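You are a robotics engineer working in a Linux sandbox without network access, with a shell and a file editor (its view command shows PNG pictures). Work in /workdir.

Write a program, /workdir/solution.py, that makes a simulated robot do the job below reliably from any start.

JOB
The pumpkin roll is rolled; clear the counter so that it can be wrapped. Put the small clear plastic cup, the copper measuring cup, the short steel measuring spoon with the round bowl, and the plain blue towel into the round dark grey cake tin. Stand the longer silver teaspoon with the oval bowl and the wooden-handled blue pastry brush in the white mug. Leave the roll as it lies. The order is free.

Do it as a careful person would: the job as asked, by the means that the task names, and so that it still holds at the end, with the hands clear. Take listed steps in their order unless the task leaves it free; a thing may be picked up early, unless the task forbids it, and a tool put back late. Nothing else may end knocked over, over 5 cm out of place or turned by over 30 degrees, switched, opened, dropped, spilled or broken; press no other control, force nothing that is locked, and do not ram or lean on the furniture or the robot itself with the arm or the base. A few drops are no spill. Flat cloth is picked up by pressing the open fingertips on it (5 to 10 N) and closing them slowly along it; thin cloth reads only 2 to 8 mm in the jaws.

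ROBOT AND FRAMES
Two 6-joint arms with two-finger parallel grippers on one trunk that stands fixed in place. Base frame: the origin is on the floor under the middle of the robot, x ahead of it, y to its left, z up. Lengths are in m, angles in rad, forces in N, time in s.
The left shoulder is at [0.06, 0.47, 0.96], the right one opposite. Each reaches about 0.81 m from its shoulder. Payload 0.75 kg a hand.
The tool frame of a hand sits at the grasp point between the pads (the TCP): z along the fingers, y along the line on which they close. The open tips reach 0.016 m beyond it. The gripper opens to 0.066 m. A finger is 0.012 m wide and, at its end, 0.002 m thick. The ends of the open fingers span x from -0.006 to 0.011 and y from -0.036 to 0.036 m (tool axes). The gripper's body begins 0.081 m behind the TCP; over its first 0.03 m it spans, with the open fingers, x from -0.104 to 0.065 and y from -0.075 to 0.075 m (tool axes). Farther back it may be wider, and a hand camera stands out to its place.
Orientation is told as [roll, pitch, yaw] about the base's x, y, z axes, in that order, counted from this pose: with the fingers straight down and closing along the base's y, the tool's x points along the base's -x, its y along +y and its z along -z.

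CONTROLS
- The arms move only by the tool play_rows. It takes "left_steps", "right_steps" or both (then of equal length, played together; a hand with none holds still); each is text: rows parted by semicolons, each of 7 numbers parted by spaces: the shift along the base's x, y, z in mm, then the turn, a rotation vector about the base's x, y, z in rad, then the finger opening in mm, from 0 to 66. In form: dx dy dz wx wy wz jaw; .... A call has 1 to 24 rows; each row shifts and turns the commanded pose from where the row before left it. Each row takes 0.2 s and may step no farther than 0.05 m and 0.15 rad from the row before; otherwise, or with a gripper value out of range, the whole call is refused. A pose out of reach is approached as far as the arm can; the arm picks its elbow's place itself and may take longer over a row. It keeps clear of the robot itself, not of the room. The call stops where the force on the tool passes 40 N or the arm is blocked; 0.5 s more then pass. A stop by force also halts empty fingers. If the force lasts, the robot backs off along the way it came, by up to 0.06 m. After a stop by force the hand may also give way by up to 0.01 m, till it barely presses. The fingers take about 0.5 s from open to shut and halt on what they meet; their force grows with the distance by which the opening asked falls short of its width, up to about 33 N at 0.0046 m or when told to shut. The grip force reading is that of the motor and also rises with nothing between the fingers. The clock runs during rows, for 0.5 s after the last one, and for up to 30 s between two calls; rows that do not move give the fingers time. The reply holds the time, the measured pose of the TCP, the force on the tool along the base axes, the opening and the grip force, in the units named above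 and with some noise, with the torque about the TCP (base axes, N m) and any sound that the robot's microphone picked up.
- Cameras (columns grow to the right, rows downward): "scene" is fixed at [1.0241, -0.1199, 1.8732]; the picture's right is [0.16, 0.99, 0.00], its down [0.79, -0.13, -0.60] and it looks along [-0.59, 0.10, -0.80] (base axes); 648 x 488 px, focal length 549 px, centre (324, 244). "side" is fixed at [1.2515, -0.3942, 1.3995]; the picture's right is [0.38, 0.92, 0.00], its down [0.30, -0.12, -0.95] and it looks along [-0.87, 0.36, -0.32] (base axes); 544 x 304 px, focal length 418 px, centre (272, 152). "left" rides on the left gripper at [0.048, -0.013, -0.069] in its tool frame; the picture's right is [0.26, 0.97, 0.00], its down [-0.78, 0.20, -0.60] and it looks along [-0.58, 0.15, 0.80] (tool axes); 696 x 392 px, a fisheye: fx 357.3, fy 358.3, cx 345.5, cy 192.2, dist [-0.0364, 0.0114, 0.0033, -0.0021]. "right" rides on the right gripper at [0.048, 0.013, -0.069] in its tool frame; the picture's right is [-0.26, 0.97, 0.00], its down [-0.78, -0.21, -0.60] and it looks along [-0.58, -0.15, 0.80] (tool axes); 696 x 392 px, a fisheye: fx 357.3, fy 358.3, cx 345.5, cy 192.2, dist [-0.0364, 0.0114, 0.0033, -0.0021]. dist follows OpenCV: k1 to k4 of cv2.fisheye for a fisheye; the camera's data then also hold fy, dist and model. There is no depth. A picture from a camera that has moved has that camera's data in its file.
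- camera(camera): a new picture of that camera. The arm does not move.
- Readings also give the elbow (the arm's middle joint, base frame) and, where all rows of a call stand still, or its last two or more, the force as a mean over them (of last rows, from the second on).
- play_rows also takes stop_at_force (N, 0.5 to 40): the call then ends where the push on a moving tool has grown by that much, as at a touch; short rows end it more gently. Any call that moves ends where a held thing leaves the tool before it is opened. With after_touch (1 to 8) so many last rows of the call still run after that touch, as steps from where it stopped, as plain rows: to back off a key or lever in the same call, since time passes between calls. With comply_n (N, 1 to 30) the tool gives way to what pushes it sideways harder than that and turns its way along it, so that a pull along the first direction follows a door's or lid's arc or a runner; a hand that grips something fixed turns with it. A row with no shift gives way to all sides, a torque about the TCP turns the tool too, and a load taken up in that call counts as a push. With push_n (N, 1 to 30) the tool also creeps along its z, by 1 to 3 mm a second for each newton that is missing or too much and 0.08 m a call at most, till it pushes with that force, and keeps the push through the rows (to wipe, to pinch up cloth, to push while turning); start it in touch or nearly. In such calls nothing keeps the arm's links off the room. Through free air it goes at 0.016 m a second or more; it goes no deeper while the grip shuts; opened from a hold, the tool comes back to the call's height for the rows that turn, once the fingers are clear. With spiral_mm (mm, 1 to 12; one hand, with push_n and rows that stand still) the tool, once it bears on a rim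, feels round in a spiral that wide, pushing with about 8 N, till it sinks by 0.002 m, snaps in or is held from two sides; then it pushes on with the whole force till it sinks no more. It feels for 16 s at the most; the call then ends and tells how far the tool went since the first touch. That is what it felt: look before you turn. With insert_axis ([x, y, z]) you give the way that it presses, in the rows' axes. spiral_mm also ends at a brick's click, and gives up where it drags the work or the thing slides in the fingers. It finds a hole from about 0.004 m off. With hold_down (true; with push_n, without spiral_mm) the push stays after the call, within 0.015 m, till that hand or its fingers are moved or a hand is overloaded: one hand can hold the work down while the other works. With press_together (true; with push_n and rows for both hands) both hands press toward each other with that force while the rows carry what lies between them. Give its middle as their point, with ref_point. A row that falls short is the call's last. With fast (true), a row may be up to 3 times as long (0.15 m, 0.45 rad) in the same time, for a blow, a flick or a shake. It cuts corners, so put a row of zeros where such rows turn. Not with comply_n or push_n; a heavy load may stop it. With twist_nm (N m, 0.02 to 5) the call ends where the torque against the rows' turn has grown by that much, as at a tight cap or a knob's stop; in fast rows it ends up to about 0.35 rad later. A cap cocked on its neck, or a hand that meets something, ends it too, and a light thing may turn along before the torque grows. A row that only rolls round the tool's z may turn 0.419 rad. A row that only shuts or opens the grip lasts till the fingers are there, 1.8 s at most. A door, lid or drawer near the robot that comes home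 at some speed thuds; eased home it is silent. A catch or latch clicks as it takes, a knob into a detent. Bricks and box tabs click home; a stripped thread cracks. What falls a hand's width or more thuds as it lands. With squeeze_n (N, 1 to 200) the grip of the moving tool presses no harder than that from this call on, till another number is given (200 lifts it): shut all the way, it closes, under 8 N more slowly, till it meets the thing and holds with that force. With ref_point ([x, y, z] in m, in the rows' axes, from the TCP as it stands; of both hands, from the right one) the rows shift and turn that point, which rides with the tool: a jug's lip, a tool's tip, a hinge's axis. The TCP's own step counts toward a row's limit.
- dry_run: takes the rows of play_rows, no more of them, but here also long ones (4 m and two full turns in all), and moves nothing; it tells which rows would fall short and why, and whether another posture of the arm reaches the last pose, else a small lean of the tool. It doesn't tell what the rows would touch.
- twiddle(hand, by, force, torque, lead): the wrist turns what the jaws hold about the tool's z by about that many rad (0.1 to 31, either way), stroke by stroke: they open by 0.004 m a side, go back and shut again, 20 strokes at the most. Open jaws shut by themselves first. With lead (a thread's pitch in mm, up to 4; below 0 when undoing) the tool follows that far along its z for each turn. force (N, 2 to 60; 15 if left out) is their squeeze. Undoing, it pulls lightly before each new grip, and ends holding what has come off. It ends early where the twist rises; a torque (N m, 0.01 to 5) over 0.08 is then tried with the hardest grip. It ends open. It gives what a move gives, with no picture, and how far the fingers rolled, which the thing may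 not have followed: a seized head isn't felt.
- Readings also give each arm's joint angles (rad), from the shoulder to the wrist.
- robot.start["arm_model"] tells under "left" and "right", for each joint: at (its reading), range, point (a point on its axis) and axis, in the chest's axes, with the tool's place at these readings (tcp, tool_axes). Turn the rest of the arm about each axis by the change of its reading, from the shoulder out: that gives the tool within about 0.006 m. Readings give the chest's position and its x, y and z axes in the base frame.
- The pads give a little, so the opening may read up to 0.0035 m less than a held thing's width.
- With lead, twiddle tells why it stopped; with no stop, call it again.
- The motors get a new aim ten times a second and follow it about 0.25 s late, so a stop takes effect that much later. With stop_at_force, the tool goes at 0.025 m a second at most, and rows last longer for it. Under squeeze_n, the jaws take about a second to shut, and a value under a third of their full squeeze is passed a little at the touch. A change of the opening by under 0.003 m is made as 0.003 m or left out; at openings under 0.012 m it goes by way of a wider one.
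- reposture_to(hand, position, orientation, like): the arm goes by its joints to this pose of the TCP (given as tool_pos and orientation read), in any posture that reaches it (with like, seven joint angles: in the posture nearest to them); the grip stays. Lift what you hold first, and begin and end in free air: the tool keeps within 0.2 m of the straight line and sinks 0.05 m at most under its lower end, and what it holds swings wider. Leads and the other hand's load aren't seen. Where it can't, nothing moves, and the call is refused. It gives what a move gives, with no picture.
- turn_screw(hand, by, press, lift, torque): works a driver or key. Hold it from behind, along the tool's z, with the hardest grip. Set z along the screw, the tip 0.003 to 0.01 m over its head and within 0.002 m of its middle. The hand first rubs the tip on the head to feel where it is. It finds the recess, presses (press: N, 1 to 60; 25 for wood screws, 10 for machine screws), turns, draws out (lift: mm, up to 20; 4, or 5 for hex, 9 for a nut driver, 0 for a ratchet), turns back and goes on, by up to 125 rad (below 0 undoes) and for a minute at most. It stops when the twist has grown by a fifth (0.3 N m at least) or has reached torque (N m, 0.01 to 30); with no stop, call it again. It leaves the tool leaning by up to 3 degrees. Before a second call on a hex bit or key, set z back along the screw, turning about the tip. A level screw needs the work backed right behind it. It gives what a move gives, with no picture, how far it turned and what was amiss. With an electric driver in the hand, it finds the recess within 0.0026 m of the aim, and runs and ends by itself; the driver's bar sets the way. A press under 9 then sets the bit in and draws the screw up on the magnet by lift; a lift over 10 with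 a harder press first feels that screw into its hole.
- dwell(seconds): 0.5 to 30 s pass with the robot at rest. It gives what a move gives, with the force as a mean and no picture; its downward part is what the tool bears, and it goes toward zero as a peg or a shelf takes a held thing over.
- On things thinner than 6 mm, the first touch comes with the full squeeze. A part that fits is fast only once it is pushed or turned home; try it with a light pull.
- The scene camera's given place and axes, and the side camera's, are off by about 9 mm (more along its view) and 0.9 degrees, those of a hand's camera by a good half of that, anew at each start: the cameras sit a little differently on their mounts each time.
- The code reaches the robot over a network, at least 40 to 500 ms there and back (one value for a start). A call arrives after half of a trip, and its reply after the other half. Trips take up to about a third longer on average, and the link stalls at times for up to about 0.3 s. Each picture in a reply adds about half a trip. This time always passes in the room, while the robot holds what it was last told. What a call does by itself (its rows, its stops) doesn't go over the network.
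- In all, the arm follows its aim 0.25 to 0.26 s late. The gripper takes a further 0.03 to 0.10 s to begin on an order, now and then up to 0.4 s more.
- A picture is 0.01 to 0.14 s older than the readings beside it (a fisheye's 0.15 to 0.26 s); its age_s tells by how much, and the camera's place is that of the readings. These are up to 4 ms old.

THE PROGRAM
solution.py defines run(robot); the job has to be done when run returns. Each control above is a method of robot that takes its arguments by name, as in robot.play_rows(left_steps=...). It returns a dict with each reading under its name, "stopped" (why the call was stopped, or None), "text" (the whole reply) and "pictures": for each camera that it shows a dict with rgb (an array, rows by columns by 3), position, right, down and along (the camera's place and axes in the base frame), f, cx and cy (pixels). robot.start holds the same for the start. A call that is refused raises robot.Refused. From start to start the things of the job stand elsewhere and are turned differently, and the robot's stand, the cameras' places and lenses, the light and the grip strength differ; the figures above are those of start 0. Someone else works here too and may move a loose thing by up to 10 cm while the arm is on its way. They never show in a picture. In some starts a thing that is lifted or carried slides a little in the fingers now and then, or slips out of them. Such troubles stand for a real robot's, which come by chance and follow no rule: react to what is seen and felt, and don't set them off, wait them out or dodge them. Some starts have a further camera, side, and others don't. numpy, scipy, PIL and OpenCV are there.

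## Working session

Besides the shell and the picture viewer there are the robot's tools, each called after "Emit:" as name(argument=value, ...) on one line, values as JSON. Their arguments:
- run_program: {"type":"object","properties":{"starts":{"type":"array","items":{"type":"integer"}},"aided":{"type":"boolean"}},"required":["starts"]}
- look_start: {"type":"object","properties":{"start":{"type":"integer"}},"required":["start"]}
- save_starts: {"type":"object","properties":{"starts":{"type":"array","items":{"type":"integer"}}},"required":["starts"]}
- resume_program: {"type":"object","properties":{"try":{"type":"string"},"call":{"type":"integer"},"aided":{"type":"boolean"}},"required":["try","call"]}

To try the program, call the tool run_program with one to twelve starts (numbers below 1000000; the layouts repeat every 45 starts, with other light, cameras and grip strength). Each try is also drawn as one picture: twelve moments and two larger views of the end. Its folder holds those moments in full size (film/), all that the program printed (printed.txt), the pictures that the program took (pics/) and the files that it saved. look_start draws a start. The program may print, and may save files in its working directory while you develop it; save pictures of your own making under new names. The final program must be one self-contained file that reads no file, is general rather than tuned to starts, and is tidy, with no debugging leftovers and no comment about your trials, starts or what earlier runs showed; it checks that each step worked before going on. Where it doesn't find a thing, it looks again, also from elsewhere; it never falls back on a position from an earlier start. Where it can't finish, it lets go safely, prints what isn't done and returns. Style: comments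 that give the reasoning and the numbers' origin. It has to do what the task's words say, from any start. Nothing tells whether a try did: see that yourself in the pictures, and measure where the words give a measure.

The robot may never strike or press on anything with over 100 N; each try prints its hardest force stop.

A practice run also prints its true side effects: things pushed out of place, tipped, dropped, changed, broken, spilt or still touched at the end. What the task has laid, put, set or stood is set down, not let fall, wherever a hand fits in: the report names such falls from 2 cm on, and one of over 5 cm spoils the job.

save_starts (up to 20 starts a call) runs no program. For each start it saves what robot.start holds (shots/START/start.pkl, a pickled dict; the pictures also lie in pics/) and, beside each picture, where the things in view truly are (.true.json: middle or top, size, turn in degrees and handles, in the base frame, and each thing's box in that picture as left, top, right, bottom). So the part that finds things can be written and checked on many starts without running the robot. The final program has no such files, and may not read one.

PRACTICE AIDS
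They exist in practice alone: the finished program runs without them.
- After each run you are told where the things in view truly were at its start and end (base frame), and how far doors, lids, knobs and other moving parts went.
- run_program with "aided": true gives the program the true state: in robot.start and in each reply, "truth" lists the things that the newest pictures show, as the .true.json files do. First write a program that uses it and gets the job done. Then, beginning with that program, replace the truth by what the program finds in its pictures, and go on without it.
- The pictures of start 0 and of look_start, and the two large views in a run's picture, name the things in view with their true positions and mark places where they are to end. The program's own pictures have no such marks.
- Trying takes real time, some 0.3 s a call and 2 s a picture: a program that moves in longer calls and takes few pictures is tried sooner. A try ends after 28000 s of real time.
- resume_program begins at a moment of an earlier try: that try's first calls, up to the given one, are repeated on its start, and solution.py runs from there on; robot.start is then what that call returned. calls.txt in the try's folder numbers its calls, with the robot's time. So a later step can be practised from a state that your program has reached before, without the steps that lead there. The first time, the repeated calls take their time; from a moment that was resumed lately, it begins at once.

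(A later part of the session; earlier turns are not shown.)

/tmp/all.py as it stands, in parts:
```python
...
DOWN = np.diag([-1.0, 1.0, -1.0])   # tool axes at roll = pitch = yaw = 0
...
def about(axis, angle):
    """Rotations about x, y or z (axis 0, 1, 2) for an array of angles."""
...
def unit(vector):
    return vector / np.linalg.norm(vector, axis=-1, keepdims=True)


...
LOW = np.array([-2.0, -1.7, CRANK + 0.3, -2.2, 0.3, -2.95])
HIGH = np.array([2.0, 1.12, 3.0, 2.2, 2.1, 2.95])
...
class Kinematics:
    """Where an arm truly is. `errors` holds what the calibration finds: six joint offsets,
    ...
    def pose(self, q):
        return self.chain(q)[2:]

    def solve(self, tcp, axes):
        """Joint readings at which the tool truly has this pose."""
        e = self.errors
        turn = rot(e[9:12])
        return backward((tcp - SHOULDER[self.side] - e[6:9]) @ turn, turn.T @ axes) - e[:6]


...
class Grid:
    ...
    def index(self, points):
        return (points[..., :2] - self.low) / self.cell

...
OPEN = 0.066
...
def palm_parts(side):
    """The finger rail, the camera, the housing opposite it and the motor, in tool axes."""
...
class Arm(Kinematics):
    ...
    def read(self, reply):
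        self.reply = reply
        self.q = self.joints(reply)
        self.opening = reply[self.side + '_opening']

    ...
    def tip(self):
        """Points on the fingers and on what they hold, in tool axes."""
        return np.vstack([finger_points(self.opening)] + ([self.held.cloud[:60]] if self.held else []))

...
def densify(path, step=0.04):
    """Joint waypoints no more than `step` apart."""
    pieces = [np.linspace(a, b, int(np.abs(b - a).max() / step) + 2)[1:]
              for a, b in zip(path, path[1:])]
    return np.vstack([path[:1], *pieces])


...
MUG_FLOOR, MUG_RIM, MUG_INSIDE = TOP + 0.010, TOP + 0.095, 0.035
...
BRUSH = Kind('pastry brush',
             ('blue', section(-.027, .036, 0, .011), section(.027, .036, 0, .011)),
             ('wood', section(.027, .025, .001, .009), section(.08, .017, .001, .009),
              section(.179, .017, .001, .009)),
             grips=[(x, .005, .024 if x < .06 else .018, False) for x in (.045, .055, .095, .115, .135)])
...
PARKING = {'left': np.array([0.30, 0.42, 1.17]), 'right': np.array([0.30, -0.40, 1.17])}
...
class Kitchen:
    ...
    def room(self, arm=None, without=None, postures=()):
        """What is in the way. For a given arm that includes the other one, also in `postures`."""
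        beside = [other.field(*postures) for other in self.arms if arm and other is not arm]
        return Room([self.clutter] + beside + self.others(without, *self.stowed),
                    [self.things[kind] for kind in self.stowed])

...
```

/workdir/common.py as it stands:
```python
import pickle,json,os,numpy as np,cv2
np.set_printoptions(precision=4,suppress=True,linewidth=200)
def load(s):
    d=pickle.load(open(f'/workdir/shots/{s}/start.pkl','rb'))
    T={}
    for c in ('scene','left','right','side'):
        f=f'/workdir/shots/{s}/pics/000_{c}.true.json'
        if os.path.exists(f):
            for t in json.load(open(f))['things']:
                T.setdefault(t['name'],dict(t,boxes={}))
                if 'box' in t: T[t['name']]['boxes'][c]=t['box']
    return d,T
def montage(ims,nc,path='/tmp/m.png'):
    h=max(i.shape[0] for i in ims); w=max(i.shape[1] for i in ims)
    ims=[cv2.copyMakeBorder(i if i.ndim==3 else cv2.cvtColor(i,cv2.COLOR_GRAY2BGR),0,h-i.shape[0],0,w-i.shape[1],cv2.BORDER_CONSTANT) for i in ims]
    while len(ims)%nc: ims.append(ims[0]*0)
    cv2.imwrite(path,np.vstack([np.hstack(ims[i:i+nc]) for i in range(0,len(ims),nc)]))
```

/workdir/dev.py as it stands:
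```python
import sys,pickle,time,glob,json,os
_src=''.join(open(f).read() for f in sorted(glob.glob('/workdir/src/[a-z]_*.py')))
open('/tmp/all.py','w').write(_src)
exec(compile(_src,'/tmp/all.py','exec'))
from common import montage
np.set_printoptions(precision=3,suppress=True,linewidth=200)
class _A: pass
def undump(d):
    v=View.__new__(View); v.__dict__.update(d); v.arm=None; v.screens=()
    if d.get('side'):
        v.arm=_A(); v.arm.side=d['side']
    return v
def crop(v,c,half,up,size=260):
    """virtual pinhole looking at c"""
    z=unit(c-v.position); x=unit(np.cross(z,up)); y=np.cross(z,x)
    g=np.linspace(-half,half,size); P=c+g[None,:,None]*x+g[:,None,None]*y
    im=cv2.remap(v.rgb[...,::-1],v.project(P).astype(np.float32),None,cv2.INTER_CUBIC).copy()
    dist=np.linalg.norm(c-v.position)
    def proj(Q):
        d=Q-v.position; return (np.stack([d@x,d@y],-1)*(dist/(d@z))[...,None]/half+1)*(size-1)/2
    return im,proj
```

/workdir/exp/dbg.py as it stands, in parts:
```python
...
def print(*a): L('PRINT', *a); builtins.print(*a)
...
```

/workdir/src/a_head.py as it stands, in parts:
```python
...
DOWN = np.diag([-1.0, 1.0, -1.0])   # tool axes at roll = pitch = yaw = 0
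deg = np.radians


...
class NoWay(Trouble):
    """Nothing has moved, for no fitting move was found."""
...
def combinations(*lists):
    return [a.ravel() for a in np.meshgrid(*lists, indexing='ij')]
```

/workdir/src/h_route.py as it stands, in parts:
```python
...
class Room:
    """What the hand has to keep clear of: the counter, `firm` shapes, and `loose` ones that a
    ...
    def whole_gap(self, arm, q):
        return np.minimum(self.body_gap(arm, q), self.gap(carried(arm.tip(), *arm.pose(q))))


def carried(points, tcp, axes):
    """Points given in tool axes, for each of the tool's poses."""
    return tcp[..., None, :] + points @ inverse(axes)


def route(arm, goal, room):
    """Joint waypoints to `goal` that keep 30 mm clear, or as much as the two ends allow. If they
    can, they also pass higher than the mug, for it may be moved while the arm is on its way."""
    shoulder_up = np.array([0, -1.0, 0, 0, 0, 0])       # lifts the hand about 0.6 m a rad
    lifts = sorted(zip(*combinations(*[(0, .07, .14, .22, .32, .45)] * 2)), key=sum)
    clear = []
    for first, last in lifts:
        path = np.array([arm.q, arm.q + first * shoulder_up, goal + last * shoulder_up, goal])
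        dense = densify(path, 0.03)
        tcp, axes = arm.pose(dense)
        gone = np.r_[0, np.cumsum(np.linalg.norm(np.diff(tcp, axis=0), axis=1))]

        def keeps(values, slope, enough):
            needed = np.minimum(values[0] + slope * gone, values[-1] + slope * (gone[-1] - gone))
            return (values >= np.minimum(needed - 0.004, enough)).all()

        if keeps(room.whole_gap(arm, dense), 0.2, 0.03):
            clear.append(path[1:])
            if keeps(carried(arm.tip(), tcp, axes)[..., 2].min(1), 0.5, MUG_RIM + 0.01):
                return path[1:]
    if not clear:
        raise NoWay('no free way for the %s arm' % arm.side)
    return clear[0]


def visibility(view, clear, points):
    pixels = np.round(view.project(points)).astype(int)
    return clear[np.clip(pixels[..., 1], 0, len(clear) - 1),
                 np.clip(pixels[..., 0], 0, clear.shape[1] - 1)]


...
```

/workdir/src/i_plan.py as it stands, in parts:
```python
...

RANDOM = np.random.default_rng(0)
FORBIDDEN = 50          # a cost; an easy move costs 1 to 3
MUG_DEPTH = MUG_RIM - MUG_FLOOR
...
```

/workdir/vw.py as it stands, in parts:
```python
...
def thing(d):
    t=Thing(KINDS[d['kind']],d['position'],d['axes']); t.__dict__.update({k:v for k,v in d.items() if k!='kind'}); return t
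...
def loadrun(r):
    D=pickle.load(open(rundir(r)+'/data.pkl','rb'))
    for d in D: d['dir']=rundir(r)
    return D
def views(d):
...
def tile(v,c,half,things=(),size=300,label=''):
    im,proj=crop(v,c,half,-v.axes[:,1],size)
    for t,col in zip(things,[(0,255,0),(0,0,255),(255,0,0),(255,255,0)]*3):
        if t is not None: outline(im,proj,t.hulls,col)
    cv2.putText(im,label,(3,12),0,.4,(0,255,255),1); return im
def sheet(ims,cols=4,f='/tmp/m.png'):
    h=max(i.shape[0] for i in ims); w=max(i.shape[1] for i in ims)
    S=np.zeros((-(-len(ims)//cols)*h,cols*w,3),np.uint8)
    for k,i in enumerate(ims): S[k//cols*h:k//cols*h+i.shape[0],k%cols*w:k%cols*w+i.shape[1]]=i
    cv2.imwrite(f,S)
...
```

```bash
cd /workdir && cat exp/dbg.py vw.py lg.sh; ls runs | tail -20; ls exp; ls
```

```text
# ================= development logging (not part of the final program)
import pickle, time, sys, traceback, builtins
np.set_printoptions(precision=1, suppress=True, linewidth=220)
_out = open('out.txt', 'w'); _S = dict(t=0, n=0, truth={}, pics=0, job=None); _D = []
_NAMES = {'clear cup': 'small clear cup', 'copper cup': 'copper measuring cup', 'measuring spoon': 'steel measuring spoon'}
def L(*a): builtins.print('[%3d %4.0fs]' % (_S['n'], _S['t']), *a, file=_out, flush=True)
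def print(*a): L('PRINT', *a); builtins.print(*a)
class _Robot:
    def __init__(s, r): s.r = r; s.start = r.start; s.Refused = r.Refused; s.note(r.start)
    def note(s, r):
        _S['t'] = r.get('time', _S['t'])
        for t in r.get('truth', []): _S['truth'][t['name']] = dict(t, n=_S['n'])
        if r.get('stopped'): L('STOPPED', r['stopped'], r['text'][:300].replace('\n', ' '))
        for k in r:
            if 'sound' in k or 'hear' in k: L('SOUND', r[k])
    def __getattr__(s, k):
        def f(**a):
            if _S['pics'] > 170: raise SystemError('too many pictures')
            r = getattr(s.r, k)(**a); _S['n'] += 1; _S['pics'] += k == 'camera'; s.note(r); return r
        return f
def _d(v): return dict(focal=v.focal, centre=v.centre, dist=v.dist, position=v.position, axes=v.axes, side=v.arm and v.arm.side, clear=np.packbits(v.clear), n=v.n, before=getattr(v, 'before', None))
def _t(t): return None if t is None else dict({k: x for k, x in vars(t).items() if k != 'kind'}, kind=t.kind.name)
def _dump(tag, views, **k):
    j = _S['job']; _D.append(dict(tag=tag, n=_S['n'], views=[_d(v) for v in views], things={k.name: _t(t) for k, t in j.things.items()}, stowed=[k.name for k in j.stowed], truth=dict(_S['truth']),
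        arms={a.side: dict(pose=a.pose(a.q), opening=a.opening, held=_t(a.held), hulls=a.hulls()) for a in j.arms}, **k))
def _s(t):
    if t is None: return 'None'
    o = '%s %s' % (t.kind.name, t.middle * 1000)
    if hasattr(t, 'yaw'): o += ' yaw %d rest %d' % (np.degrees(t.yaw), t.rest)
    if hasattr(t, 'score'): o += ' sc %.2f seen %.2f' % (t.score, t.seen)
    return o
def _truth(kind):
    t = _S['truth'].get(_NAMES.get(kind.name, kind.name))
    return '' if not t else 'TRUE@%d %s %s' % (t['n'], np.array(t['centre']) * 1000, {k: x for k, x in t.items() if k in ('yaw', 'top_z', 'tilt', 'tilt_deg')})
def _wrap(owner, name, after=None, before=None):
    f = getattr(owner, name) if owner else globals()[name]
    def g(*a, **k):
        if before: before(*a, **k)
        t0 = time.process_time(); r = f(*a, **k); _S['dt'] = time.process_time() - t0
        if after: after(r, *a, **k)
        return r
    if owner: setattr(owner, name, g)
    else: globals()[name] = g
def _g(g): return 'tilt %d cost %.1f open %d' % (np.degrees(np.arccos(-g.axes[2, 2])), g.cost, g.opening * 1000)
_wrap(View, '__init__', lambda r, v, *a: setattr(v, 'n', _S['pics']))
_wrap(None, 'calibrate', lambda r, arms, v: L('calibrate', r, len(v), '%.0fs' % _S['dt']))
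_wrap(None, 'search', lambda r, kind, v, *a, **k: L('  search', len(v), '|'.join(_s(t) for t in r[:1]), ['%.2f' % t.score for t in r[1:3]], _truth(kind), '%.0fs' % _S['dt']))
_wrap(Kitchen, 'look', lambda r, *a, **k: _dump('look', r))
_wrap(Kitchen, 'locate', None, lambda s, kind: L('locate', kind.name))
_wrap(Job, 'stow', None, lambda s, kind: (_S.update(depth=0), L('=== stow', kind.name)))
def _chk(s, views):
    L('  check', len(views), ' '.join('%s:%s' % (k.name[:5], 'x' if t is None else '%.2f/%.2f/%.0f' % (t.score, t.seen, 1000 * np.linalg.norm(t.middle - s.things[k].middle))) for k in s.things if k not in s.stowed and k not in s.lost for t in [refit(s.things[k], views, s.others(k))]))
    if len(views) < 3: _dump('check', views)
_wrap(Kitchen, 'check', None, _chk)
_wrap(None, 'relay_plan', lambda r, *a: L('relay %.1f' % r[0], r[1] and (r[1].side, _g(r[2]), _s(r[3])), '%.0fs' % _S['dt']), lambda *a: _S.update(depth=1))
_wrap(None, 'direct_plan', lambda r, arms, th, *a: _S.get('depth') or L('direct %.1f' % r[0], r[1] and (r[1].side, _g(r[2]), 'x %.3f' % ((r[2].point - th.position) @ th.axes[:, 0]), 'drop', _g(r[3])), '%.0fs' % _S['dt']))
_wrap(Job, 'plan_drop', lambda r, s, arm, *a: L('  drop', _g(r), r.tcp * 1000, 'lean %d end %d' % (np.degrees(np.arccos(abs((r.axes @ arm.held.axes)[2, 0]))), lower_end(arm.held))))
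_wrap(Job, 'reach', lambda r, s, arm, way: (L('  reach miss', r * 1000, 'turn', np.degrees(rotvec(arm.pose(arm.q)[1] @ way.axes.T)), 'F', np.array(arm.reply[arm.side + '_force'])), _S.get('snap') and not arm.held and _dump('reach', [s.picture(arm)])))
_wrap(Arm, 'set_jaw', lambda r, arm, o, **k: o == 0 and L('  shut opening %.1f grip %.1f' % (arm.opening * 1000, arm.reply[arm.side + '_grasp_force'])))
_wrap(Job, 'take', lambda r, s, arm, *a: (L('  lifted opening %.1f' % (arm.opening * 1000)), _S.get('snap') and _dump('lifted', [s.picture(arm, False)])))
_wrap(Job, 'let_go', None, lambda s, arm, o: L('  let go at opening %.1f' % (arm.opening * 1000)))
def _rh(r, held, tcp, axes, views):
    h = r.seen_from(tcp, axes); L('  in hand', _s(r), 'shift', (h.position - held.position) * 1000, 'turn', np.degrees(rotvec(h.axes @ held.axes.T)), _truth(r.kind), '%.0fs' % _S['dt']); _dump('held', views, fit=_t(r))
_wrap(None, 'fit_held', _rh)
_wrap(None, 'fit_standing', lambda r, kind, end, mug, views: (L('  standing', _s(r), 'az %d foot %d' % (np.degrees(r.azimuth), r.foot * 1000), r.cloud.mean(0) * 1000, _truth(kind), '%.0fs' % _S['dt']), _dump('standing', views, fit=_t(r))))
_wrap(None, 'changes', lambda r, a, b, mug: setattr(r, 'before', a.n))
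_wrap(None, 'towel_shares', lambda r, *a: L('  towel cm2', np.array(r) * 1e4, _S['truth'].get('plain tea towel', {}).get('centre')))
_wrap(Job, 'easiest', lambda r, s, o, what: L('  ', what, r[0].side, _g(r[1]), r[1].tcp * 1000))
_wrap(Job, 'stow_towel', None, lambda s: L('=== towel'))
def run(robot):
    _S['snap'] = True
    job = _S['job'] = Job(_Robot(robot))
    try: job.work()
    except Exception: L(traceback.format_exc()); print('CRASH')
    L('done cpu %.0f' % time.process_time())
    pickle.dump(_D, open('data.pkl', 'wb'))
from dev import *
KINDS={k.name:k for k in (TIN,MUG,BRUSH,COPPER_CUP,TEASPOON,MEASURING_SPOON,CLEAR_CUP)}
def thing(d):
    t=Thing(KINDS[d['kind']],d['position'],d['axes']); t.__dict__.update({k:v for k,v in d.items() if k!='kind'}); return t
def rundir(r): return glob.glob('/workdir/runs/%s*'%r)[0]
def loadrun(r):
    D=pickle.load(open(rundir(r)+'/data.pkl','rb'))
    for d in D: d['dir']=rundir(r)
    return D
def views(d):
    out=[]
    for v in d['views']:
        v=dict(v)
        if 'rgb' not in v:
            v['rgb']=cv2.imread(sorted((f for f in glob.glob(d['dir']+'/pics/*.png') if '/000_' not in f),key=lambda f:int(f.split('/')[-1].split('_')[0]))[v['n']-1])[...,::-1].copy()
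            v['clear']=np.unpackbits(v['clear']).reshape(v['rgb'].shape[:2])
        out.append(undump(v))
    return out
def held(d):
    for a in d['arms'].values():
        if a['held']: return thing(a['held']).carried(*a['pose'])
def outline(im,proj,hulls,col=(0,255,0)):
    m=np.zeros(im.shape[:2],np.uint8)
    for h in hulls: fill_hull(m,proj(h))
    cv2.drawContours(im,cv2.findContours(m,cv2.RETR_LIST,cv2.CHAIN_APPROX_NONE)[0],-1,col,1)
def tile(v,c,half,things=(),size=300,label=''):
    im,proj=crop(v,c,half,-v.axes[:,1],size)
    for t,col in zip(things,[(0,255,0),(0,0,255),(255,0,0),(255,255,0)]*3):
        if t is not None: outline(im,proj,t.hulls,col)
    cv2.putText(im,label,(3,12),0,.4,(0,255,255),1); return im
def sheet(ims,cols=4,f='/tmp/m.png'):
    h=max(i.shape[0] for i in ims); w=max(i.shape[1] for i in ims)
    S=np.zeros((-(-len(ims)//cols)*h,cols*w,3),np.uint8)
    for k,i in enumerate(ims): S[k//cols*h:k//cols*h+i.shape[0],k%cols*w:k%cols*w+i.shape[1]]=i
    cv2.imwrite(f,S)
if __name__=='__main__':
    # vw.py RUN name half n1 n2 ...
    D=loadrun(sys.argv[1]); name=sys.argv[2]; half=float(sys.argv[3]); ims=[]
    for d in D:
        if str(d['n']) in sys.argv[4:]:
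            h=held(d); ts=[thing(t) for k,t in d['things'].items() if k.startswith(name)]
            t=ts[0] if ts else h
            for v in views(d): ims.append(tile(v,t.cloud.mean(0),half,[] if os.environ.get('NO') else [t],label='%s %d %s'%(d['tag'],d['n'],v.side)))
    sheet(ims)
#!/bin/sh
# lg.sh RUN [pattern to drop]
grep -v "${2:-search 15\|locate \| check }" /workdir/runs/$1*/out.txt | sed "s/{'yaw': /y/; s/, 'tilt': / t/; s/}//; s/  */ /g; s/stopped in row/row/; s/; the commanded pose is now the measured one//" | cut -c1-${3:-200}
004_start21
004_start3
004_start6
005_start13
005_start4
006_start4
007_start0
007_start3
008_start0
009_start0
010_start0
011_start3
011_start4
012_start1
012_start11
012_start5
012_start8
013_start0
014_start0
014_start3
dbg.py
e1.py
e2.py
e3.py
e4.py
e5.py
e6.py
e7.py
e8.py
kin.py
lib0.py
__pycache__
build.sh
common.py
dev.py
doreg.py
exp
fitk.py
geo.py
lg.sh
mont.py
pics
reg.py
runs
shots
solution.py
src
src_v1
start0
t_cal.py
t_close.py
t_clut.py
t_col.py
t_dbg.py
t_find.py
t_hand.py
t_hand2.py
t_hand3.py
t_plan.py
t_shape.py
t_stat.py
t_tea.py
t_v.py
tab.py
vw.py
```

```bash
cd /workdir && ./lg.sh 014_start0 'search 15\|locate \| check ' 190; cat dev.py; cat t_plan.py
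```

```text
[ 48 89s] calibrate True 15 9s
[ 48 89s] === stow clear cup
[ 55 128s] search 3 clear cup [588. 120. 929.7] yaw 263 rest 5 sc 0.57 seen 1.90 ['0.14'] TRUE@55 [595. 117. 936.] y132.0 t79 1s
[ 55 128s] direct 5.4 ('left', 'tilt 24 cost 3.6 open 66', 'x 0.000', 'drop', 'tilt 13 cost 1.7 open 60') 1s
[ 62 140s] reach miss [-0.3 1.2 1.2] turn [ 0.1 -0.2 -0.1] F [ 2. -1. 6.]
[ 65 144s] shut opening 46.7 grip 5.4
[ 66 147s] lifted opening 46.4
[ 68 148s] drop tilt 15 cost 1.7 open 60 [537.7 264.5 943.8] lean 17 end -1
[ 72 156s] reach miss [ 0.7 -0. 1.4] turn [0. 0. 0.1] F [2.1 0.5 6.5]
[ 72 156s] let go at opening 46.4
[ 79 164s] search 2 clear cup [534. 267. 933.6] yaw 294 rest 4 sc 0.35 seen 1.18 ['0.18', '0.15'] TRUE@79 [542. 260. 940.] y147.0 t79 2s
[ 79 164s] === stow copper cup
[ 86 177s] search 3 copper cup [611.5 71. 925. ] yaw 79 rest 0 sc 0.60 seen 2.16 [] TRUE@86 [618. 79. 925.] y78.0 t180 1s
[ 86 177s] direct 3.5 ('left', 'tilt 43 cost 1.4 open 66', 'x 0.000', 'drop', 'tilt 19 cost 2.2 open 66') 1s
[ 93 190s] reach miss [-1.2 -1.9 4. ] turn [-0.1 0.1 -0.2] F [ 2.7 -1.8 5.4]
[ 96 193s] shut opening 50.5 grip 14.7
[ 97 195s] STOPPED row 4 (left hand): the held thing left the tool time: 195.1 left_tool_pos: [0.6118, 0.0638, 0.9631] left_orientation: [0.108, -0.749, -1.072] left_force: [-5.3, 2.4, -3.1]
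[ 97 195s] PRINT the left arm stopped: row 4 (left hand): the held thing left the tool
[ 98 196s] === stow copper cup
[101 201s] search 1 copper cup [607.5 75.5 932.5] yaw 156 rest 5 sc 0.42 seen 0.39 ['0.17', '0.14'] TRUE@101 [611. 85. 925.] y84.0 t180 1s
[109 216s] search 3 copper cup [605.5 77.5 925. ] yaw 84 rest 0 sc 0.63 seen 2.15 [] TRUE@109 [611. 85. 925.] y84.0 t180 1s
[109 216s] direct 3.6 ('left', 'tilt 43 cost 1.4 open 66', 'x 0.000', 'drop', 'tilt 19 cost 2.2 open 66') 1s
[116 230s] reach miss [ 1.3 1.3 -0.2] turn [ 0. -0.1 0.4] F [ 3. -1. 6.]
[119 233s] shut opening 52.4 grip 19.0
[120 235s] STOPPED row 5 (left hand): the held thing left the tool time: 234.9 left_tool_pos: [0.6058, 0.0718, 0.9627] left_orientation: [0.105, -0.752, -1.014] left_force: [5.5, -4.1, 2.9] 
[120 235s] PRINT the left arm stopped: row 5 (left hand): the held thing left the tool
[121 236s] === stow copper cup
[124 241s] search 1 copper cup [601. 86. 932.5] yaw 158 rest 5 sc 0.42 seen 0.39 ['0.16', '0.13'] TRUE@124 [604. 96. 925.] y90.0 t180 1s
[131 253s] search 3 copper cup [598. 87.5 925. ] yaw 88 rest 0 sc 0.66 seen 2.14 [] TRUE@131 [604. 96. 925.] y90.0 t180 1s
[131 253s] direct 3.5 ('left', 'tilt 38 cost 1.3 open 66', 'x 0.000', 'drop', 'tilt 15 cost 2.2 open 66') 1s
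[139 270s] reach miss [-1.4 -1.9 0.6] turn [ 0. 0.4 -0.3] F [ 0.7 -0.5 5. ]
[142 273s] shut opening 53.6 grip 17.6
[143 276s] STOPPED row 5 (left hand): the held thing left the tool time: 275.6 left_tool_pos: [0.5985, 0.0791, 0.9698] left_orientation: [0.087, -0.681, -0.89] left_force: [1.4, -1.8, -0.5] 
[143 276s] PRINT the left arm stopped: row 5 (left hand): the held thing left the tool
[144 277s] === stow measuring spoon
[152 289s] search 3 measuring spoon [495.5 110. 921.2] yaw 94 rest 1 sc 0.45 seen 2.12 ['0.24', '0.19'] TRUE@152 [500. 134. 917.] y90.0 t0 1s
[154 295s] search 1 copper cup [588. 92. 925.] yaw 91 rest 0 sc 0.42 seen 0.38 ['0.16', '0.14'] TRUE@154 [594. 100. 925.] y92.0 t180 1s
[161 307s] search 3 copper cup [589. 91.5 925. ] yaw 91 rest 0 sc 0.65 seen 2.07 [] TRUE@161 [594. 100. 925.] y92.0 t180 1s
[161 307s] direct 3.5 ('left', 'tilt 1 cost 1.1 open 28', 'x 0.033', 'drop', 'tilt 0 cost 2.4 open 20') 1s
[168 318s] reach miss [ 1.8 -1.2 4.5] turn [-0.3 -0.8 0.2] F [ 9.2 -6.7 -2.6]
[171 321s] shut opening 7.6 grip 32.9
[172 323s] lifted opening 7.6
[174 324s] drop tilt 0 cost 2.1 open 20 [532.9 326.1 935.7] lean 78 end 1
[179 331s] reach miss [ 0.7 -0.7 -0.7] turn [-0.2 -0. -0. ] F [ 5.5 -4.7 8.2]
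[179 331s] let go at opening 7.6
[181 334s] PRINT no free way for the left arm
[182 336s] === stow measuring spoon
[189 343s] search 3 measuring spoon [496. 110. 917.] yaw 96 rest 0 sc 0.55 seen 2.10 ['0.23', '0.07'] TRUE@189 [499. 133. 917.] y95.0 t0 1s
[189 343s] direct 3.6 ('left', 'tilt 4 cost 1.2 open 28', 'x 0.033', 'drop', 'tilt 1 cost 2.4 open 20') 1s
[196 355s] reach miss [ 0.5 -0.1 0.2] turn [-0.2 0.1 0. ] F [12.4 -9. 16.4]
[199 357s] shut opening 6.1 grip 33.2
[200 359s] lifted opening 6.1
[202 361s] drop tilt 0 cost 2.2 open 20 [531.1 326.2 935.1] lean 85 end 1
[206 370s] reach miss [ 1.5 -0.4 -2.1] turn [-0. 0.3 0.2] F [ 3.4 -1.8 6.5]
[206 370s] let go at opening 6.1
[213 378s] search 2 measuring spoon [570.5 251.5 921. ] yaw 160 rest 2 sc 0.30 seen 0.52 ['0.21', '0.18'] TRUE@213 [528. 322. 921.] y19.0 t0 1s
[213 378s] === stow teaspoon
[220 389s] search 3 teaspoon [348. 80.5 914.5] yaw 0 rest 0 sc 0.46 seen 2.09 ['0.23'] TRUE@220 [400. 80. 917.] y-180.0 t0 1s
[220 389s] direct 4.5 ('left', 'tilt 6 cost 0.8 open 27', 'x 0.080', 'drop', 'tilt 86 cost 3.7 open 23') 1s
[227 401s] reach miss [1.1 0.2 3. ] turn [0. 0. 0.1] F [ 2.4 -1.9 5.7]
[230 404s] shut opening 6.8 grip 33.2
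[231 406s] lifted opening 6.8
[233 407s] drop tilt 86 cost 3.0 open 23 [ 598.2 -28.1 1029.9] lean 19 end 1
[242 424s] in hand teaspoon [ 608.4 -29.3 1049.1] sc 0.46 seen 0.95 shift [-0.9 0. -3.3] turn [ 0. 0.9 -0. ] TRUE@242 [ 604. -43. 1094.] y55.0 t79 0s
[242 424s] drop tilt 85 cost 2.9 open 23 [ 599.9 -30.5 1030.2] lean 19 end 1
[245 430s] reach miss [ 0.2 0.5 -0.3] turn [0.1 0.2 0. ] F [-7.4 4.8 3.9]
[245 430s] let go at opening 7.2
[251 437s] standing teaspoon [619.1 -28.1 939.6] sc 0.21 seen 0.87 az 246 foot -20 [609.5 -48.2 975.9] TRUE@251 [620. -41. 978.] y81.0 t68 1s
[251 437s] === stow pastry brush
[260 460s] search 3 pastry brush [349.5 10. 915.5] yaw 0 rest 0 sc 0.47 seen 2.12 [] TRUE@260 [430. 10. 916.] y180.0 t0 1s
[260 460s] direct 5.4 ('left', 'tilt 34 cost 0.9 open 44', 'x 0.055', 'drop', 'tilt 78 cost 4.5 open 40') 3s
[267 475s] reach miss [-1. -0.5 0.5] turn [-0.1 -0.1 -0.1] F [ 0.9 -5.3 10. ]
[270 478s] shut opening 21.7 grip 33.6
[271 480s] lifted opening 21.7
[273 482s] drop tilt 80 cost 4.3 open 40 [ 587.1 -4.7 1033.6] lean 26 end -1
[283 500s] in hand pastry brush [ 554.9 19.9 1186.9] sc 0.42 seen 0.84 shift [-2.3 0. 1.2] turn [ 0. 0.9 -0. ] TRUE@283 [ 590. 2. 1123.] y149.0 t114 1s
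[283 500s] drop tilt 80 cost 4.3 open 40 [ 587.4 -5.4 1034.5] lean 25 end -1
[286 507s] reach miss [0.5 1.2 0.2] turn [ 0.1 -0. -0. ] F [-1. -0.6 4.1]
[286 507s] let go at opening 21.7
[292 513s] standing pastry brush [ 562.1 7.8 1065.1] sc 0.29 seen 0.77 az 151 foot -30 [ 591.2 -8. 1019.6] TRUE@292 [ 605. -10. 1005.] y156.0 t123 2s
[292 513s] === stow copper cup
[294 521s] search 1 copper cup [588. 92. 925.] yaw 91 rest 0 sc 0.42 seen 0.38 [] TRUE@294 [594. 100. 925.] y92.0 t180 0s
[294 521s] PRINT no free way for the left arm
[294 521s] === stow copper cup
[295 521s] search 1 copper cup [588. 92. 925.] yaw 91 rest 0 sc 0.42 seen 0.38 [] TRUE@295 [594. 100. 925.] y92.0 t180 0s
[295 521s] PRINT no free way for the left arm
[295 521s] === stow copper cup
[296 521s] search 1 copper cup [588. 92. 925.] yaw 91 rest 0 sc 0.42 seen 0.38 [] TRUE@296 [594. 100. 925.] y92.0 t180 0s
[296 521s] PRINT no free way for the left arm
[296 521s] === towel
[297 521s] pinch up the towel left tilt 0 cost 0.1 open 66 [517.4 513.7 936. ]
[298 527s] PRINT no free way for the left arm
[298 527s] === towel
[299 527s] pinch up the towel left tilt 0 cost 0.1 open 66 [517.3 513.7 936. ]
[300 530s] PRINT no free way for the left arm
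[300 530s] === towel
[301 530s] pinch up the towel left tilt 0 cost 0.1 open 66 [517.4 513.7 936. ]
[302 532s] PRINT no free way for the left arm
[302 532s] Traceback (most recent call last):
 File "solution.py", line 1950, in run
 try: job.work()
 ~~~~~~~~^^
 File "solution.py", line 1871, in work
 self.park()
 ~~~~~~~~~^^
 File "solution.py", line 1453, in park
 self.move(arm, arm.solve(PARKING[arm.side], DOWN))
 ~~~~~~~~~^^^^^^^^^^^^^^^^^^^^^^^^^^^^^^^^^^^^^^^^^
 File "solution.py", line 1447, in move
 arm.follow(route(arm, goal, self.room(arm)))
 ~~~~~^^^^^^^^^^^^^^^^^^^^^^^^^^^
 File "solution.py", line 1086, in route
 raise NoWay('no free way for the %s arm' % arm.side)
<run_path>.NoWay: no free way for the left arm

[302 532s] PRINT CRASH
[302 532s] done cpu 92
import sys,pickle,time,glob,json,os
_src=''.join(open(f).read() for f in sorted(glob.glob('/workdir/src/[a-z]_*.py')))
open('/tmp/all.py','w').write(_src)
exec(compile(_src,'/tmp/all.py','exec'))
from common import montage
np.set_printoptions(precision=3,suppress=True,linewidth=200)
class _A: pass
def undump(d):
    v=View.__new__(View); v.__dict__.update(d); v.arm=None; v.screens=()
    if d.get('side'):
        v.arm=_A(); v.arm.side=d['side']
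    return v
def crop(v,c,half,up,size=260):
    """virtual pinhole looking at c"""
    z=unit(c-v.position); x=unit(np.cross(z,up)); y=np.cross(z,x)
    g=np.linspace(-half,half,size); P=c+g[None,:,None]*x+g[:,None,None]*y
    im=cv2.remap(v.rgb[...,::-1],v.project(P).astype(np.float32),None,cv2.INTER_CUBIC).copy()
    dist=np.linalg.norm(c-v.position)
    def proj(Q):
        d=Q-v.position; return (np.stack([d@x,d@y],-1)*(dist/(d@z))[...,None]/half+1)*(size-1)/2
    return im,proj
from t_col import *
from common import load
class FakeArm(Kinematics):
    def __init__(s,side): super().__init__(side); s.palm=np.vstack(palm_parts(side)); s.opening=OPEN
class FakeCounter:
    def __init__(s,T):
        s.grid=Grid((0.2,-0.9),(1.0,1.0),0.008); d=np.array(T['cake tin']['centre'])-(.505,.3,0); p=s.grid.points()-d
        x,y=p[...,0],p[...,1]
        s.bare=(x>np.interp(y,[-.15,0.0],[.52,.345])+.016)&(x<.76)&(y>-.26)&(y<.2)
        s.cloud=np.vstack([box((.53,.59),(-.34,-.28),(.91,.96),.01),box((.725,.775),(-.275,-.225),(.91,.99),.01),box((.815,.885),(-.285,-.215),(.91,1.11),.01),box((.4,.66),(.63,.73),(.91,.99),.01)])+d*(1,1,0)
def describe(g,th):
    return 'tilt %2d x %.3f gap-cost %.1f'%(np.degrees(np.arccos(-g.axes[2,2])),(g.point-th.position)@th.axes[:,0],g.cost)
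if __name__=='__main__':
  arms=[FakeArm('left'),FakeArm('right')]
  for s in map(int,sys.argv[1:]):
    d,T=load(s); W={n:truth_thing(n,T[n]) for n in NAMES}; C=FakeCounter(T); extra=[]; print('start',s)
    for n in ['small clear cup','copper measuring cup','steel measuring spoon','teaspoon','pastry brush']:
        th=W.pop(n); home=W['mug' if n in('teaspoon','pastry brush') else 'cake tin']; t0=time.time()
        if os.environ.get('MUG') and home.kind is TIN: continue
        room=Room([*W.values(),Field(C.cloud,.008)],extra)
        cost,arm,g=direct_plan(arms,th,home,room); o='  %-14s %.1f '%(th.kind.name[:14],cost)
        if arm: o+=arm.side+' '+describe(g,th)
        if cost>float(os.environ.get("TH",9)):
            c2,a2,g2,target=relay_plan(arms,th,home,room,C); o+=' RELAY %.1f'%c2
            if a2:
                o+=' %s %s -> %s %d'%(a2.side,describe(g2,th),target.middle[:2].round(2),np.degrees(target.yaw)); th=target; cost,arm,g=direct_plan(arms,th,home,room)
                if arm: o+=' then '+arm.side+' '+describe(g,th)
        if arm:
            held=th.seen_from(g.tcp,g.axes); w=drops(arm,held,g,home,room)
            if len(w):
                w=w[0]; put=held.carried(w.tcp,w.axes)
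                if home.kind is MUG:
                    e=lower_end(held); u=unit(put.axes[:,0]*e*(1,1,0)); m=home.middle*(1,1,0)
                    extra.append(Thing(th.kind,*standing(th.kind,e,m-.032*u+UP*(MUG_FLOOR+.003),m+.031*u+UP*MUG_RIM,np.arctan2(u[1],u[0])))); o+=' end %d'%e
                else: extra.append(put)
                o+=' | drop %.1f tilt %d lean %d off %s'%(w.cost,np.degrees(np.arccos(-w.axes[2,2])),np.degrees(np.arccos(abs(put.axes[2,0]))) if home.kind is MUG else np.degrees(np.arccos(np.clip(put.axes[2]@th.axes[2],-1,1))),(put.cloud.mean(0)-home.middle)[:2].round(3))
        print(o,'%.1fs'%(time.time()-t0))
```

```bash
cd /workdir && ./lg.sh 014_start3 'search\|locate \| check ' 150 | head -30; NO=1 python vw.py 014_start0 copper 0.05 86 91 93 109 114 116; python - <<'E'
from vw import *
D=loadrun('014_start0'); print([(d['tag'],d['n'],len(d['views'])) for d in D][:30])
E
```

```text
[ 49 87s] calibrate True 15 9s
[ 49 87s] === stow clear cup
[ 57 132s] direct 4.4 ('left', 'tilt 18 cost 2.8 open 66', 'x 0.000', 'drop', 'tilt 14 cost 1.7 open 61') 1s
[ 59 139s] STOPPED row 13 (left hand): the force on the tool passed its limit at 40 N (the readings are from after the stop) time: 139.1 left_tool_pos
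[ 59 139s] PRINT the left arm stopped: row 13 (left hand): the force on the tool passed its limit at 40 N (the readings are from after the stop)
[ 59 139s] === stow clear cup
[ 67 150s] direct 4.0 ('left', 'tilt 15 cost 2.0 open 66', 'x 0.000', 'drop', 'tilt 13 cost 1.9 open 59') 1s
[ 74 164s] reach miss [-0. 0.1 1. ] turn [-0.1 -0.2 0.2] F [ 5.8 -4.4 7.7]
[ 77 168s] shut opening 42.8 grip 6.6
[ 78 170s] lifted opening 42.8
[ 80 172s] drop tilt 14 cost 2.4 open 59 [507.1 274.2 942. ] lean 11 end -1
[ 84 179s] reach miss [ 0.6 0.8 -0.2] turn [0.2 0.1 0.2] F [ 4. -2.9 7.1]
[ 84 179s] let go at opening 42.8
[ 91 191s] === stow copper cup
[ 98 201s] direct 3.4 ('left', 'tilt 33 cost 1.2 open 66', 'x 0.000', 'drop', 'tilt 20 cost 2.2 open 66') 1s
[105 214s] reach miss [-1.3 -1.4 -1.3] turn [ 0.3 0.2 -0.2] F [ 5.6 -3.5 7.6]
[108 217s] shut opening 54.4 grip 19.4
[109 219s] lifted opening 54.4
[111 220s] drop tilt 20 cost 2.1 open 66 [470.4 350.9 940.8] lean 83 end -1
[115 231s] reach miss [ 0.1 -0.3 0.7] turn [-0.1 0.2 -0.2] F [ 3.3 -3.7 7.1]
[115 231s] let go at opening 54.4
[122 241s] === stow measuring spoon
[129 250s] direct 3.4 ('left', 'tilt 3 cost 0.8 open 28', 'x 0.033', 'drop', 'tilt 0 cost 2.5 open 20') 1s
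[136 261s] reach miss [ 1.9 -0.1 2.1] turn [-0.3 -0.1 0.2] F [10.2 -9.7 17.2]
[139 263s] shut opening 6.5 grip 24.6
[140 265s] lifted opening 6.5
[142 267s] drop tilt 0 cost 2.4 open 20 [444.3 258.7 935.2] lean 75 end 1
[147 274s] reach miss [ 0.2 -0.3 0.2] turn [ 0.1 0. -0.1] F [ 6.1 -6. 11.7]
[147 274s] let go at opening 6.5
[149 277s] PRINT no free way for the left arm
[('check', 48, 1), ('look', 55, 3), ('check', 60, 2), ('reach', 64, 1), ('lifted', 68, 1), ('check', 70, 1), ('look', 79, 2), ('look', 86, 3), ('check', 91, 2), ('reach', 95, 1), ('look', 109, 3), ('check', 114, 2), ('reach', 118, 1), ('look', 131, 3), ('check', 137, 2), ('reach', 141, 1), ('look', 152, 3), ('look', 161, 3), ('check', 166, 2), ('reach', 170, 1), ('lifted', 174, 1), ('check', 177, 1), ('look', 189, 3), ('check', 194, 2), ('reach', 198, 1), ('lifted', 202, 1), ('check', 204, 1), ('look', 213, 2), ('look', 220, 3), ('check', 225, 2)]
```

```bash
cd /workdir && python - <<'E'
from vw import *
ims=[]
for r,ns in (('014_start0',(86,109,131)),('014_start3',None)):
    D=loadrun(r)
    for d in D:
        if d['tag']=='look' and 'copper cup' in d['things'] and ((ns and d['n'] in ns) or (not ns and 91<d['n']<100)):
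            t=thing(d['things']['copper cup'])
            for v in views(d)[:2]: ims.append(tile(v,t.middle,.05,[],size=300,label='%d el %d'%(d['n'],np.degrees(np.arcsin(unit(v.position-t.middle)[2])))))
sheet(ims)
E
```

```text
(no output)
```

View /tmp/m.png

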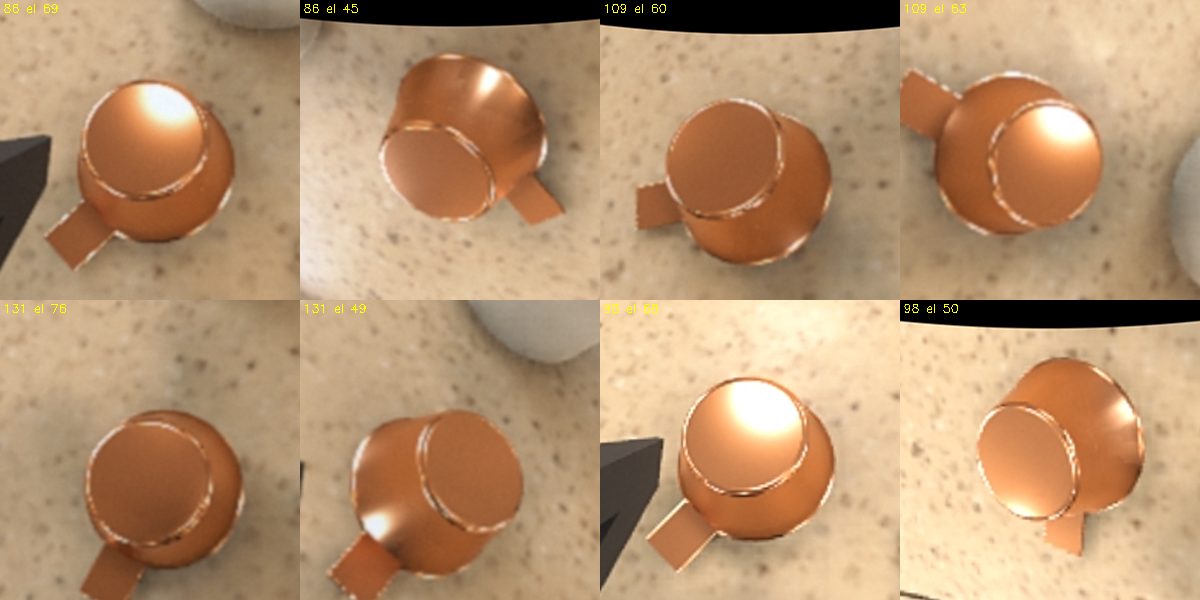

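```bash
cd /workdir && ls runs/014_start3; grep -n "STOPPED" runs/014_start3/out.txt | cut -c1-600; sed -n 55,64p runs/014_start3/calls.txt | cut -c1-1500
```

```text
calls.txt
data.pkl
film
film.png
out.txt
pics
printed.txt
solution.py
15:[ 59  139s] STOPPED stopped in row 13 (left hand): the force on the tool passed its limit at 40 N (the readings are from after the stop); the commanded pose is now the measured one time: 139.1 left_tool_pos: [0.5399, 0.1514, 1.027] left_orientation: [-0.042, -0.269, -1.061] left_force: [-1.9, 1.1, -0.8] left_ft_torque: [0.05, 0.13, 0.01] left_opening: 0.0659 left_grasp_force: 0.1 left_joint angles: [0.527, 0.721, 0.0, 0.602, 0.171, 1.607, -0.515] left_elbow: [0.27, 0.3481, 1.1
55 132.5 s dwell
56 132.6 s camera
57 132.7 s camera
58 135.9 s play_rows
59 139.1 s play_rows
60 140.0 s reposture_to
61 145.0 s play_rows
62 146.4 s dwell
63 146.4 s camera
64 148.8 s play_rows
```

```bash
cd /workdir && cp -r src src_v2 && python - <<'E'
import re
s=open('src/h_route.py').read()
a=s.index('def route('); b=s.index('def visibility(')
new='''def route(arm, goal, room, urgent=False):
    """Joint waypoints to `goal` that keep 30 mm clear, or as much as the two ends allow. If they
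    can, they also pass higher than the mug, for it may be moved while the arm is on its way.
    An `urgent` move takes the best way even if it is tight."""
    def faults(vias):
        """By how much this way comes too near, and a cost for keeping less than is wished."""
        path = densify(np.vstack([arm.q, vias, goal]), 0.03)
        tcp, axes = arm.pose(path)
        gone = np.r_[0, np.cumsum(np.linalg.norm(np.diff(tcp, axis=0), axis=1))]

        def lack(values, slope, enough):
            needed = np.minimum(values[0] + slope * gone, values[-1] + slope * (gone[-1] - gone))
            return np.maximum(np.minimum(needed - 0.004, enough) - values, 0).max()

        gap, height = room.whole_gap(arm, path), carried(arm.tip(), tcp, axes)[..., 2].min(1)
        return (lack(gap, 0.06, 0.014),
                lack(gap, 0.2, 0.03) + 0.2 * lack(height, 0.5, MUG_RIM + 0.01) + 0.02 * gone[-1])

    low, high = np.minimum(LOW, arm.q), np.maximum(HIGH, arm.q)
    best, least = None, (np.inf, np.inf)
    # First up and over: a turn of the shoulder lifts the hand about 0.6 m a rad.
    for lifts in sorted(zip(*combinations(*[(0, .07, .14, .22, .32, .45)] * 2)), key=sum):
        first, last = np.array([arm.q, goal]) - np.outer(lifts, np.eye(6)[1])
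        vias = np.clip([first, (first + last) / 2, last], low, high)
        if (found := faults(vias)) < least:
            best, least = vias, found
        elif least[0] == 0 and least[1] < 0.02 * 0.6 * sum(lifts):
            break
    # Then, if need be, random detours.
    for count in range(400):
        if least[0] == 0:
            break
        change = RANDOM.normal(0, (0.05, 0.12, 0.25)[count % 3], (3, 6)) * (RANDOM.random((3, 1)) < 0.6)
        vias = np.clip(best + change, low, high)
        if (found := faults(vias)) < least:
            best, least = vias, found
    if least[0] > 0.001 and not urgent:
        raise NoWay('no free way for the %s arm' % arm.side)
    return np.vstack([best, goal])


'''
s=s[:a]+new+s[b:]
open('src/h_route.py','w').write(s)
s=open('src/i_plan.py').read()
s=s.replace("RANDOM = np.random.default_rng(0)\n","")
open('src/i_plan.py','w').write(s)
s=open('src/a_head.py').read()
s=s.replace("deg = np.radians\n","RANDOM = np.random.default_rng(0)\n")
open('src/a_head.py','w').write(s)
E
grep -n "deg(" src/*.py | head; cat t_col.py | head -30
```

```text
from dev import *
def undump2(d):
    v=undump(d)
    if v.arm:
        v.arm.pose=lambda q,t=d['tool']: t
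    return v
def truth_thing(name,t):
    kind={'cake tin':TIN,'mug':MUG,'steel measuring spoon':MEASURING_SPOON,'teaspoon':TEASPOON,'pastry brush':BRUSH,'copper measuring cup':COPPER_CUP,'small clear cup':CLEAR_CUP}[name]
    c=np.array(t['centre']); yaw=deg(t['yaw']); rest=0
    if kind in(TEASPOON,BRUSH): yaw+=np.pi
    if kind is CLEAR_CUP: yaw=deg(82)+np.pi; rest=3; return Thing.lying(kind,c,yaw,rest)
    mid=(kind.cloud[:,0].max()+kind.cloud[:,0].min())/2
    return Thing.lying(kind,c-mid*heading(yaw),yaw,rest)
NAMES=['cake tin','mug','small clear cup','copper measuring cup','steel measuring spoon','teaspoon','pastry brush']
RUNS=['runs/011_start3','runs/011_start4','runs/012_start1','runs/012_start5','runs/012_start8','runs/012_start11']
if __name__=='__main__':
  ims=[]
  for r in RUNS[1:5]:
    D=pickle.load(open(r+'/data.pkl','rb'))
    for d in [D['scene2'],D['close'][2],D['close'][6],D['close'][10]]:
        v=undump2(d); rgb=blur(v.rgb.astype(np.float32),.7)+4
        w=np.log(rgb[...,0]/rgb[...,2]); 
        im=cv2.applyColorMap(np.clip((w+.4)/1.6*255,0,255).astype(np.uint8),cv2.COLORMAP_TURBO)
        ims.append(cv2.resize(im[-392:],None,fx=.65,fy=.65,interpolation=cv2.INTER_AREA))
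  montage(ims,4)
```

```bash
cd /workdir && python - <<'E'
s=open('src/h_route.py').read()
s=s.replace("""        return (lack(gap, 0.06, 0.014),
                lack(gap, 0.2, 0.03) + 0.2 * lack(height, 0.5, MUG_RIM + 0.01) + 0.02 * gone[-1])
""","""        return lack(gap, 0.06, 0.014), lack(gap, 0.2, 0.03) + 0.2 * lack(height, 0.5, MUG_RIM + 0.01)
""")
s=s.replace("""        if (found := faults(vias)) < least:
            best, least = vias, found
        elif least[0] == 0 and least[1] < 0.02 * 0.6 * sum(lifts):
            break
""","""        too_near, cost = faults(vias)
        if (found := (too_near, cost + 0.005 * sum(lifts))) < least:
            best, least = vias, found
        if cost == 0:
            break
""")
open('src/h_route.py','w').write(s)
s=open('dev.py').read()
s=s.replace("class _A: pass","deg=np.radians\nclass _A: pass")
open('dev.py','w').write(s)
E
cat > t_route.py <<'E'
from vw import *
class FA(Arm):
    def __init__(s,side,d=None):
        Kinematics.__init__(s,side); s.palm=np.vstack(palm_parts(side)); s.opening=OPEN; s.held=None
        if d:
            a=d['arms'][side]; s.q=s.solve(*a['pose']); s.opening=a['opening']; s.held=a['held'] and thing(a['held'])
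def droom(d):
    T={k:thing(t) for k,t in d['things'].items()}
    return Room([t for k,t in T.items() if k not in d['stowed']],[T[k] for k in d['stowed']]),T
def show(arm,path,room):
    p=densify(np.vstack([arm.q,path]),.03); print(' gaps',(room.whole_gap(arm,p)*1000).round().astype(int)); print(' z',(arm.pose(p)[0][:,2]*1000).round().astype(int))
if __name__=='__main__':
    D=loadrun('014_start0')
    d=[d for d in D if d['tag']=='lifted' and d['n']==174][0]
    arm=FA('left',d); room,T=droom(d)
    goal=arm.solve(np.array([.5329,.3261,.9357+.096]),arm.pose(arm.q)[1]@about(2,1.0))
    t0=time.time(); p=route(arm,goal,room); print(time.time()-t0); show(arm,p,room)
    d=[d for d in D if d['tag']=='standing'][-1]
    arm=FA('left',d); room,T=droom(d); room.loose.append(thing(d['fit'])); room.firm=[t for t in room.firm if t.kind is not BRUSH]
    t0=time.time(); p=route(arm,arm.solve(PARKING['left'],DOWN),room); print(time.time()-t0); show(arm,p,room); print(arm.q,p)
E
python t_route.py
```

```text
0.17745089530944824
 gaps [19 18 19 29 35 35 35 35 35 35 35 35 35 35 35 35 35 35 35 35 35 35 35 35 35 35 35 35 35 35 35 35 35 35 35 35 35 35 35 35 35 35 35 35 35 35 35 35 35 35 35 35 35]
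 z [ 983  998 1013 1028 1043 1058 1057 1057 1056 1056 1055 1055 1054 1053 1053 1052 1052 1051 1051 1050 1049 1049 1048 1048 1047 1047 1046 1045 1045 1044 1044 1043 1043 1042 1041 1041 1040 1040 1039
 1039 1038 1037 1037 1036 1036 1035 1035 1034 1033 1033 1032 1032 1032]
0.20798039436340332
 gaps [23 26 29 34 33 30 26 22 30 35 35 35 35 35 35 35 33 27 26 31 35 35 35 35 35 35 35 35 35 35 35 35 35 35 35 35 35 35 35 35 35 35 35 35 35 35 35 35 35 35 35 35 35 35 35 35 35 35 35 35 35 35 35 35 35 35
 35 35 35 35 35 35 35 35 35 35 35 35 35 35 35 35 35 35 35 35 35 35 35 35 35 35 35 35 35]
 z [1047 1044 1041 1037 1034 1030 1027 1023 1031 1039 1046 1053 1060 1067 1073 1079 1085 1090 1095 1100 1105 1109 1113 1117 1121 1124 1127 1130 1133 1136 1138 1140 1142 1144 1146 1148 1149 1151 1152
 1153 1155 1156 1157 1158 1165 1172 1179 1185 1192 1198 1204 1210 1215 1221 1227 1232 1237 1242 1247 1252 1257 1261 1265 1270 1274 1278 1281 1285 1288 1291 1294 1296 1298 1300 1302 1303 1304 1299
 1294 1288 1283 1276 1270 1263 1256 1248 1241 1233 1224 1216 1207 1198 1189 1180 1170]
[-0.971  0.573  1.337  1.715  0.708  1.115] [[-1.125  0.579  1.407  1.871  0.617  1.318]
 [-0.733  0.062  1.412  0.82   1.319  0.67 ]
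 [-0.186 -0.833  1.362 -0.168  1.992 -0.087]
 [-0.205 -0.313  1.523  0.     1.931 -0.205]]
```

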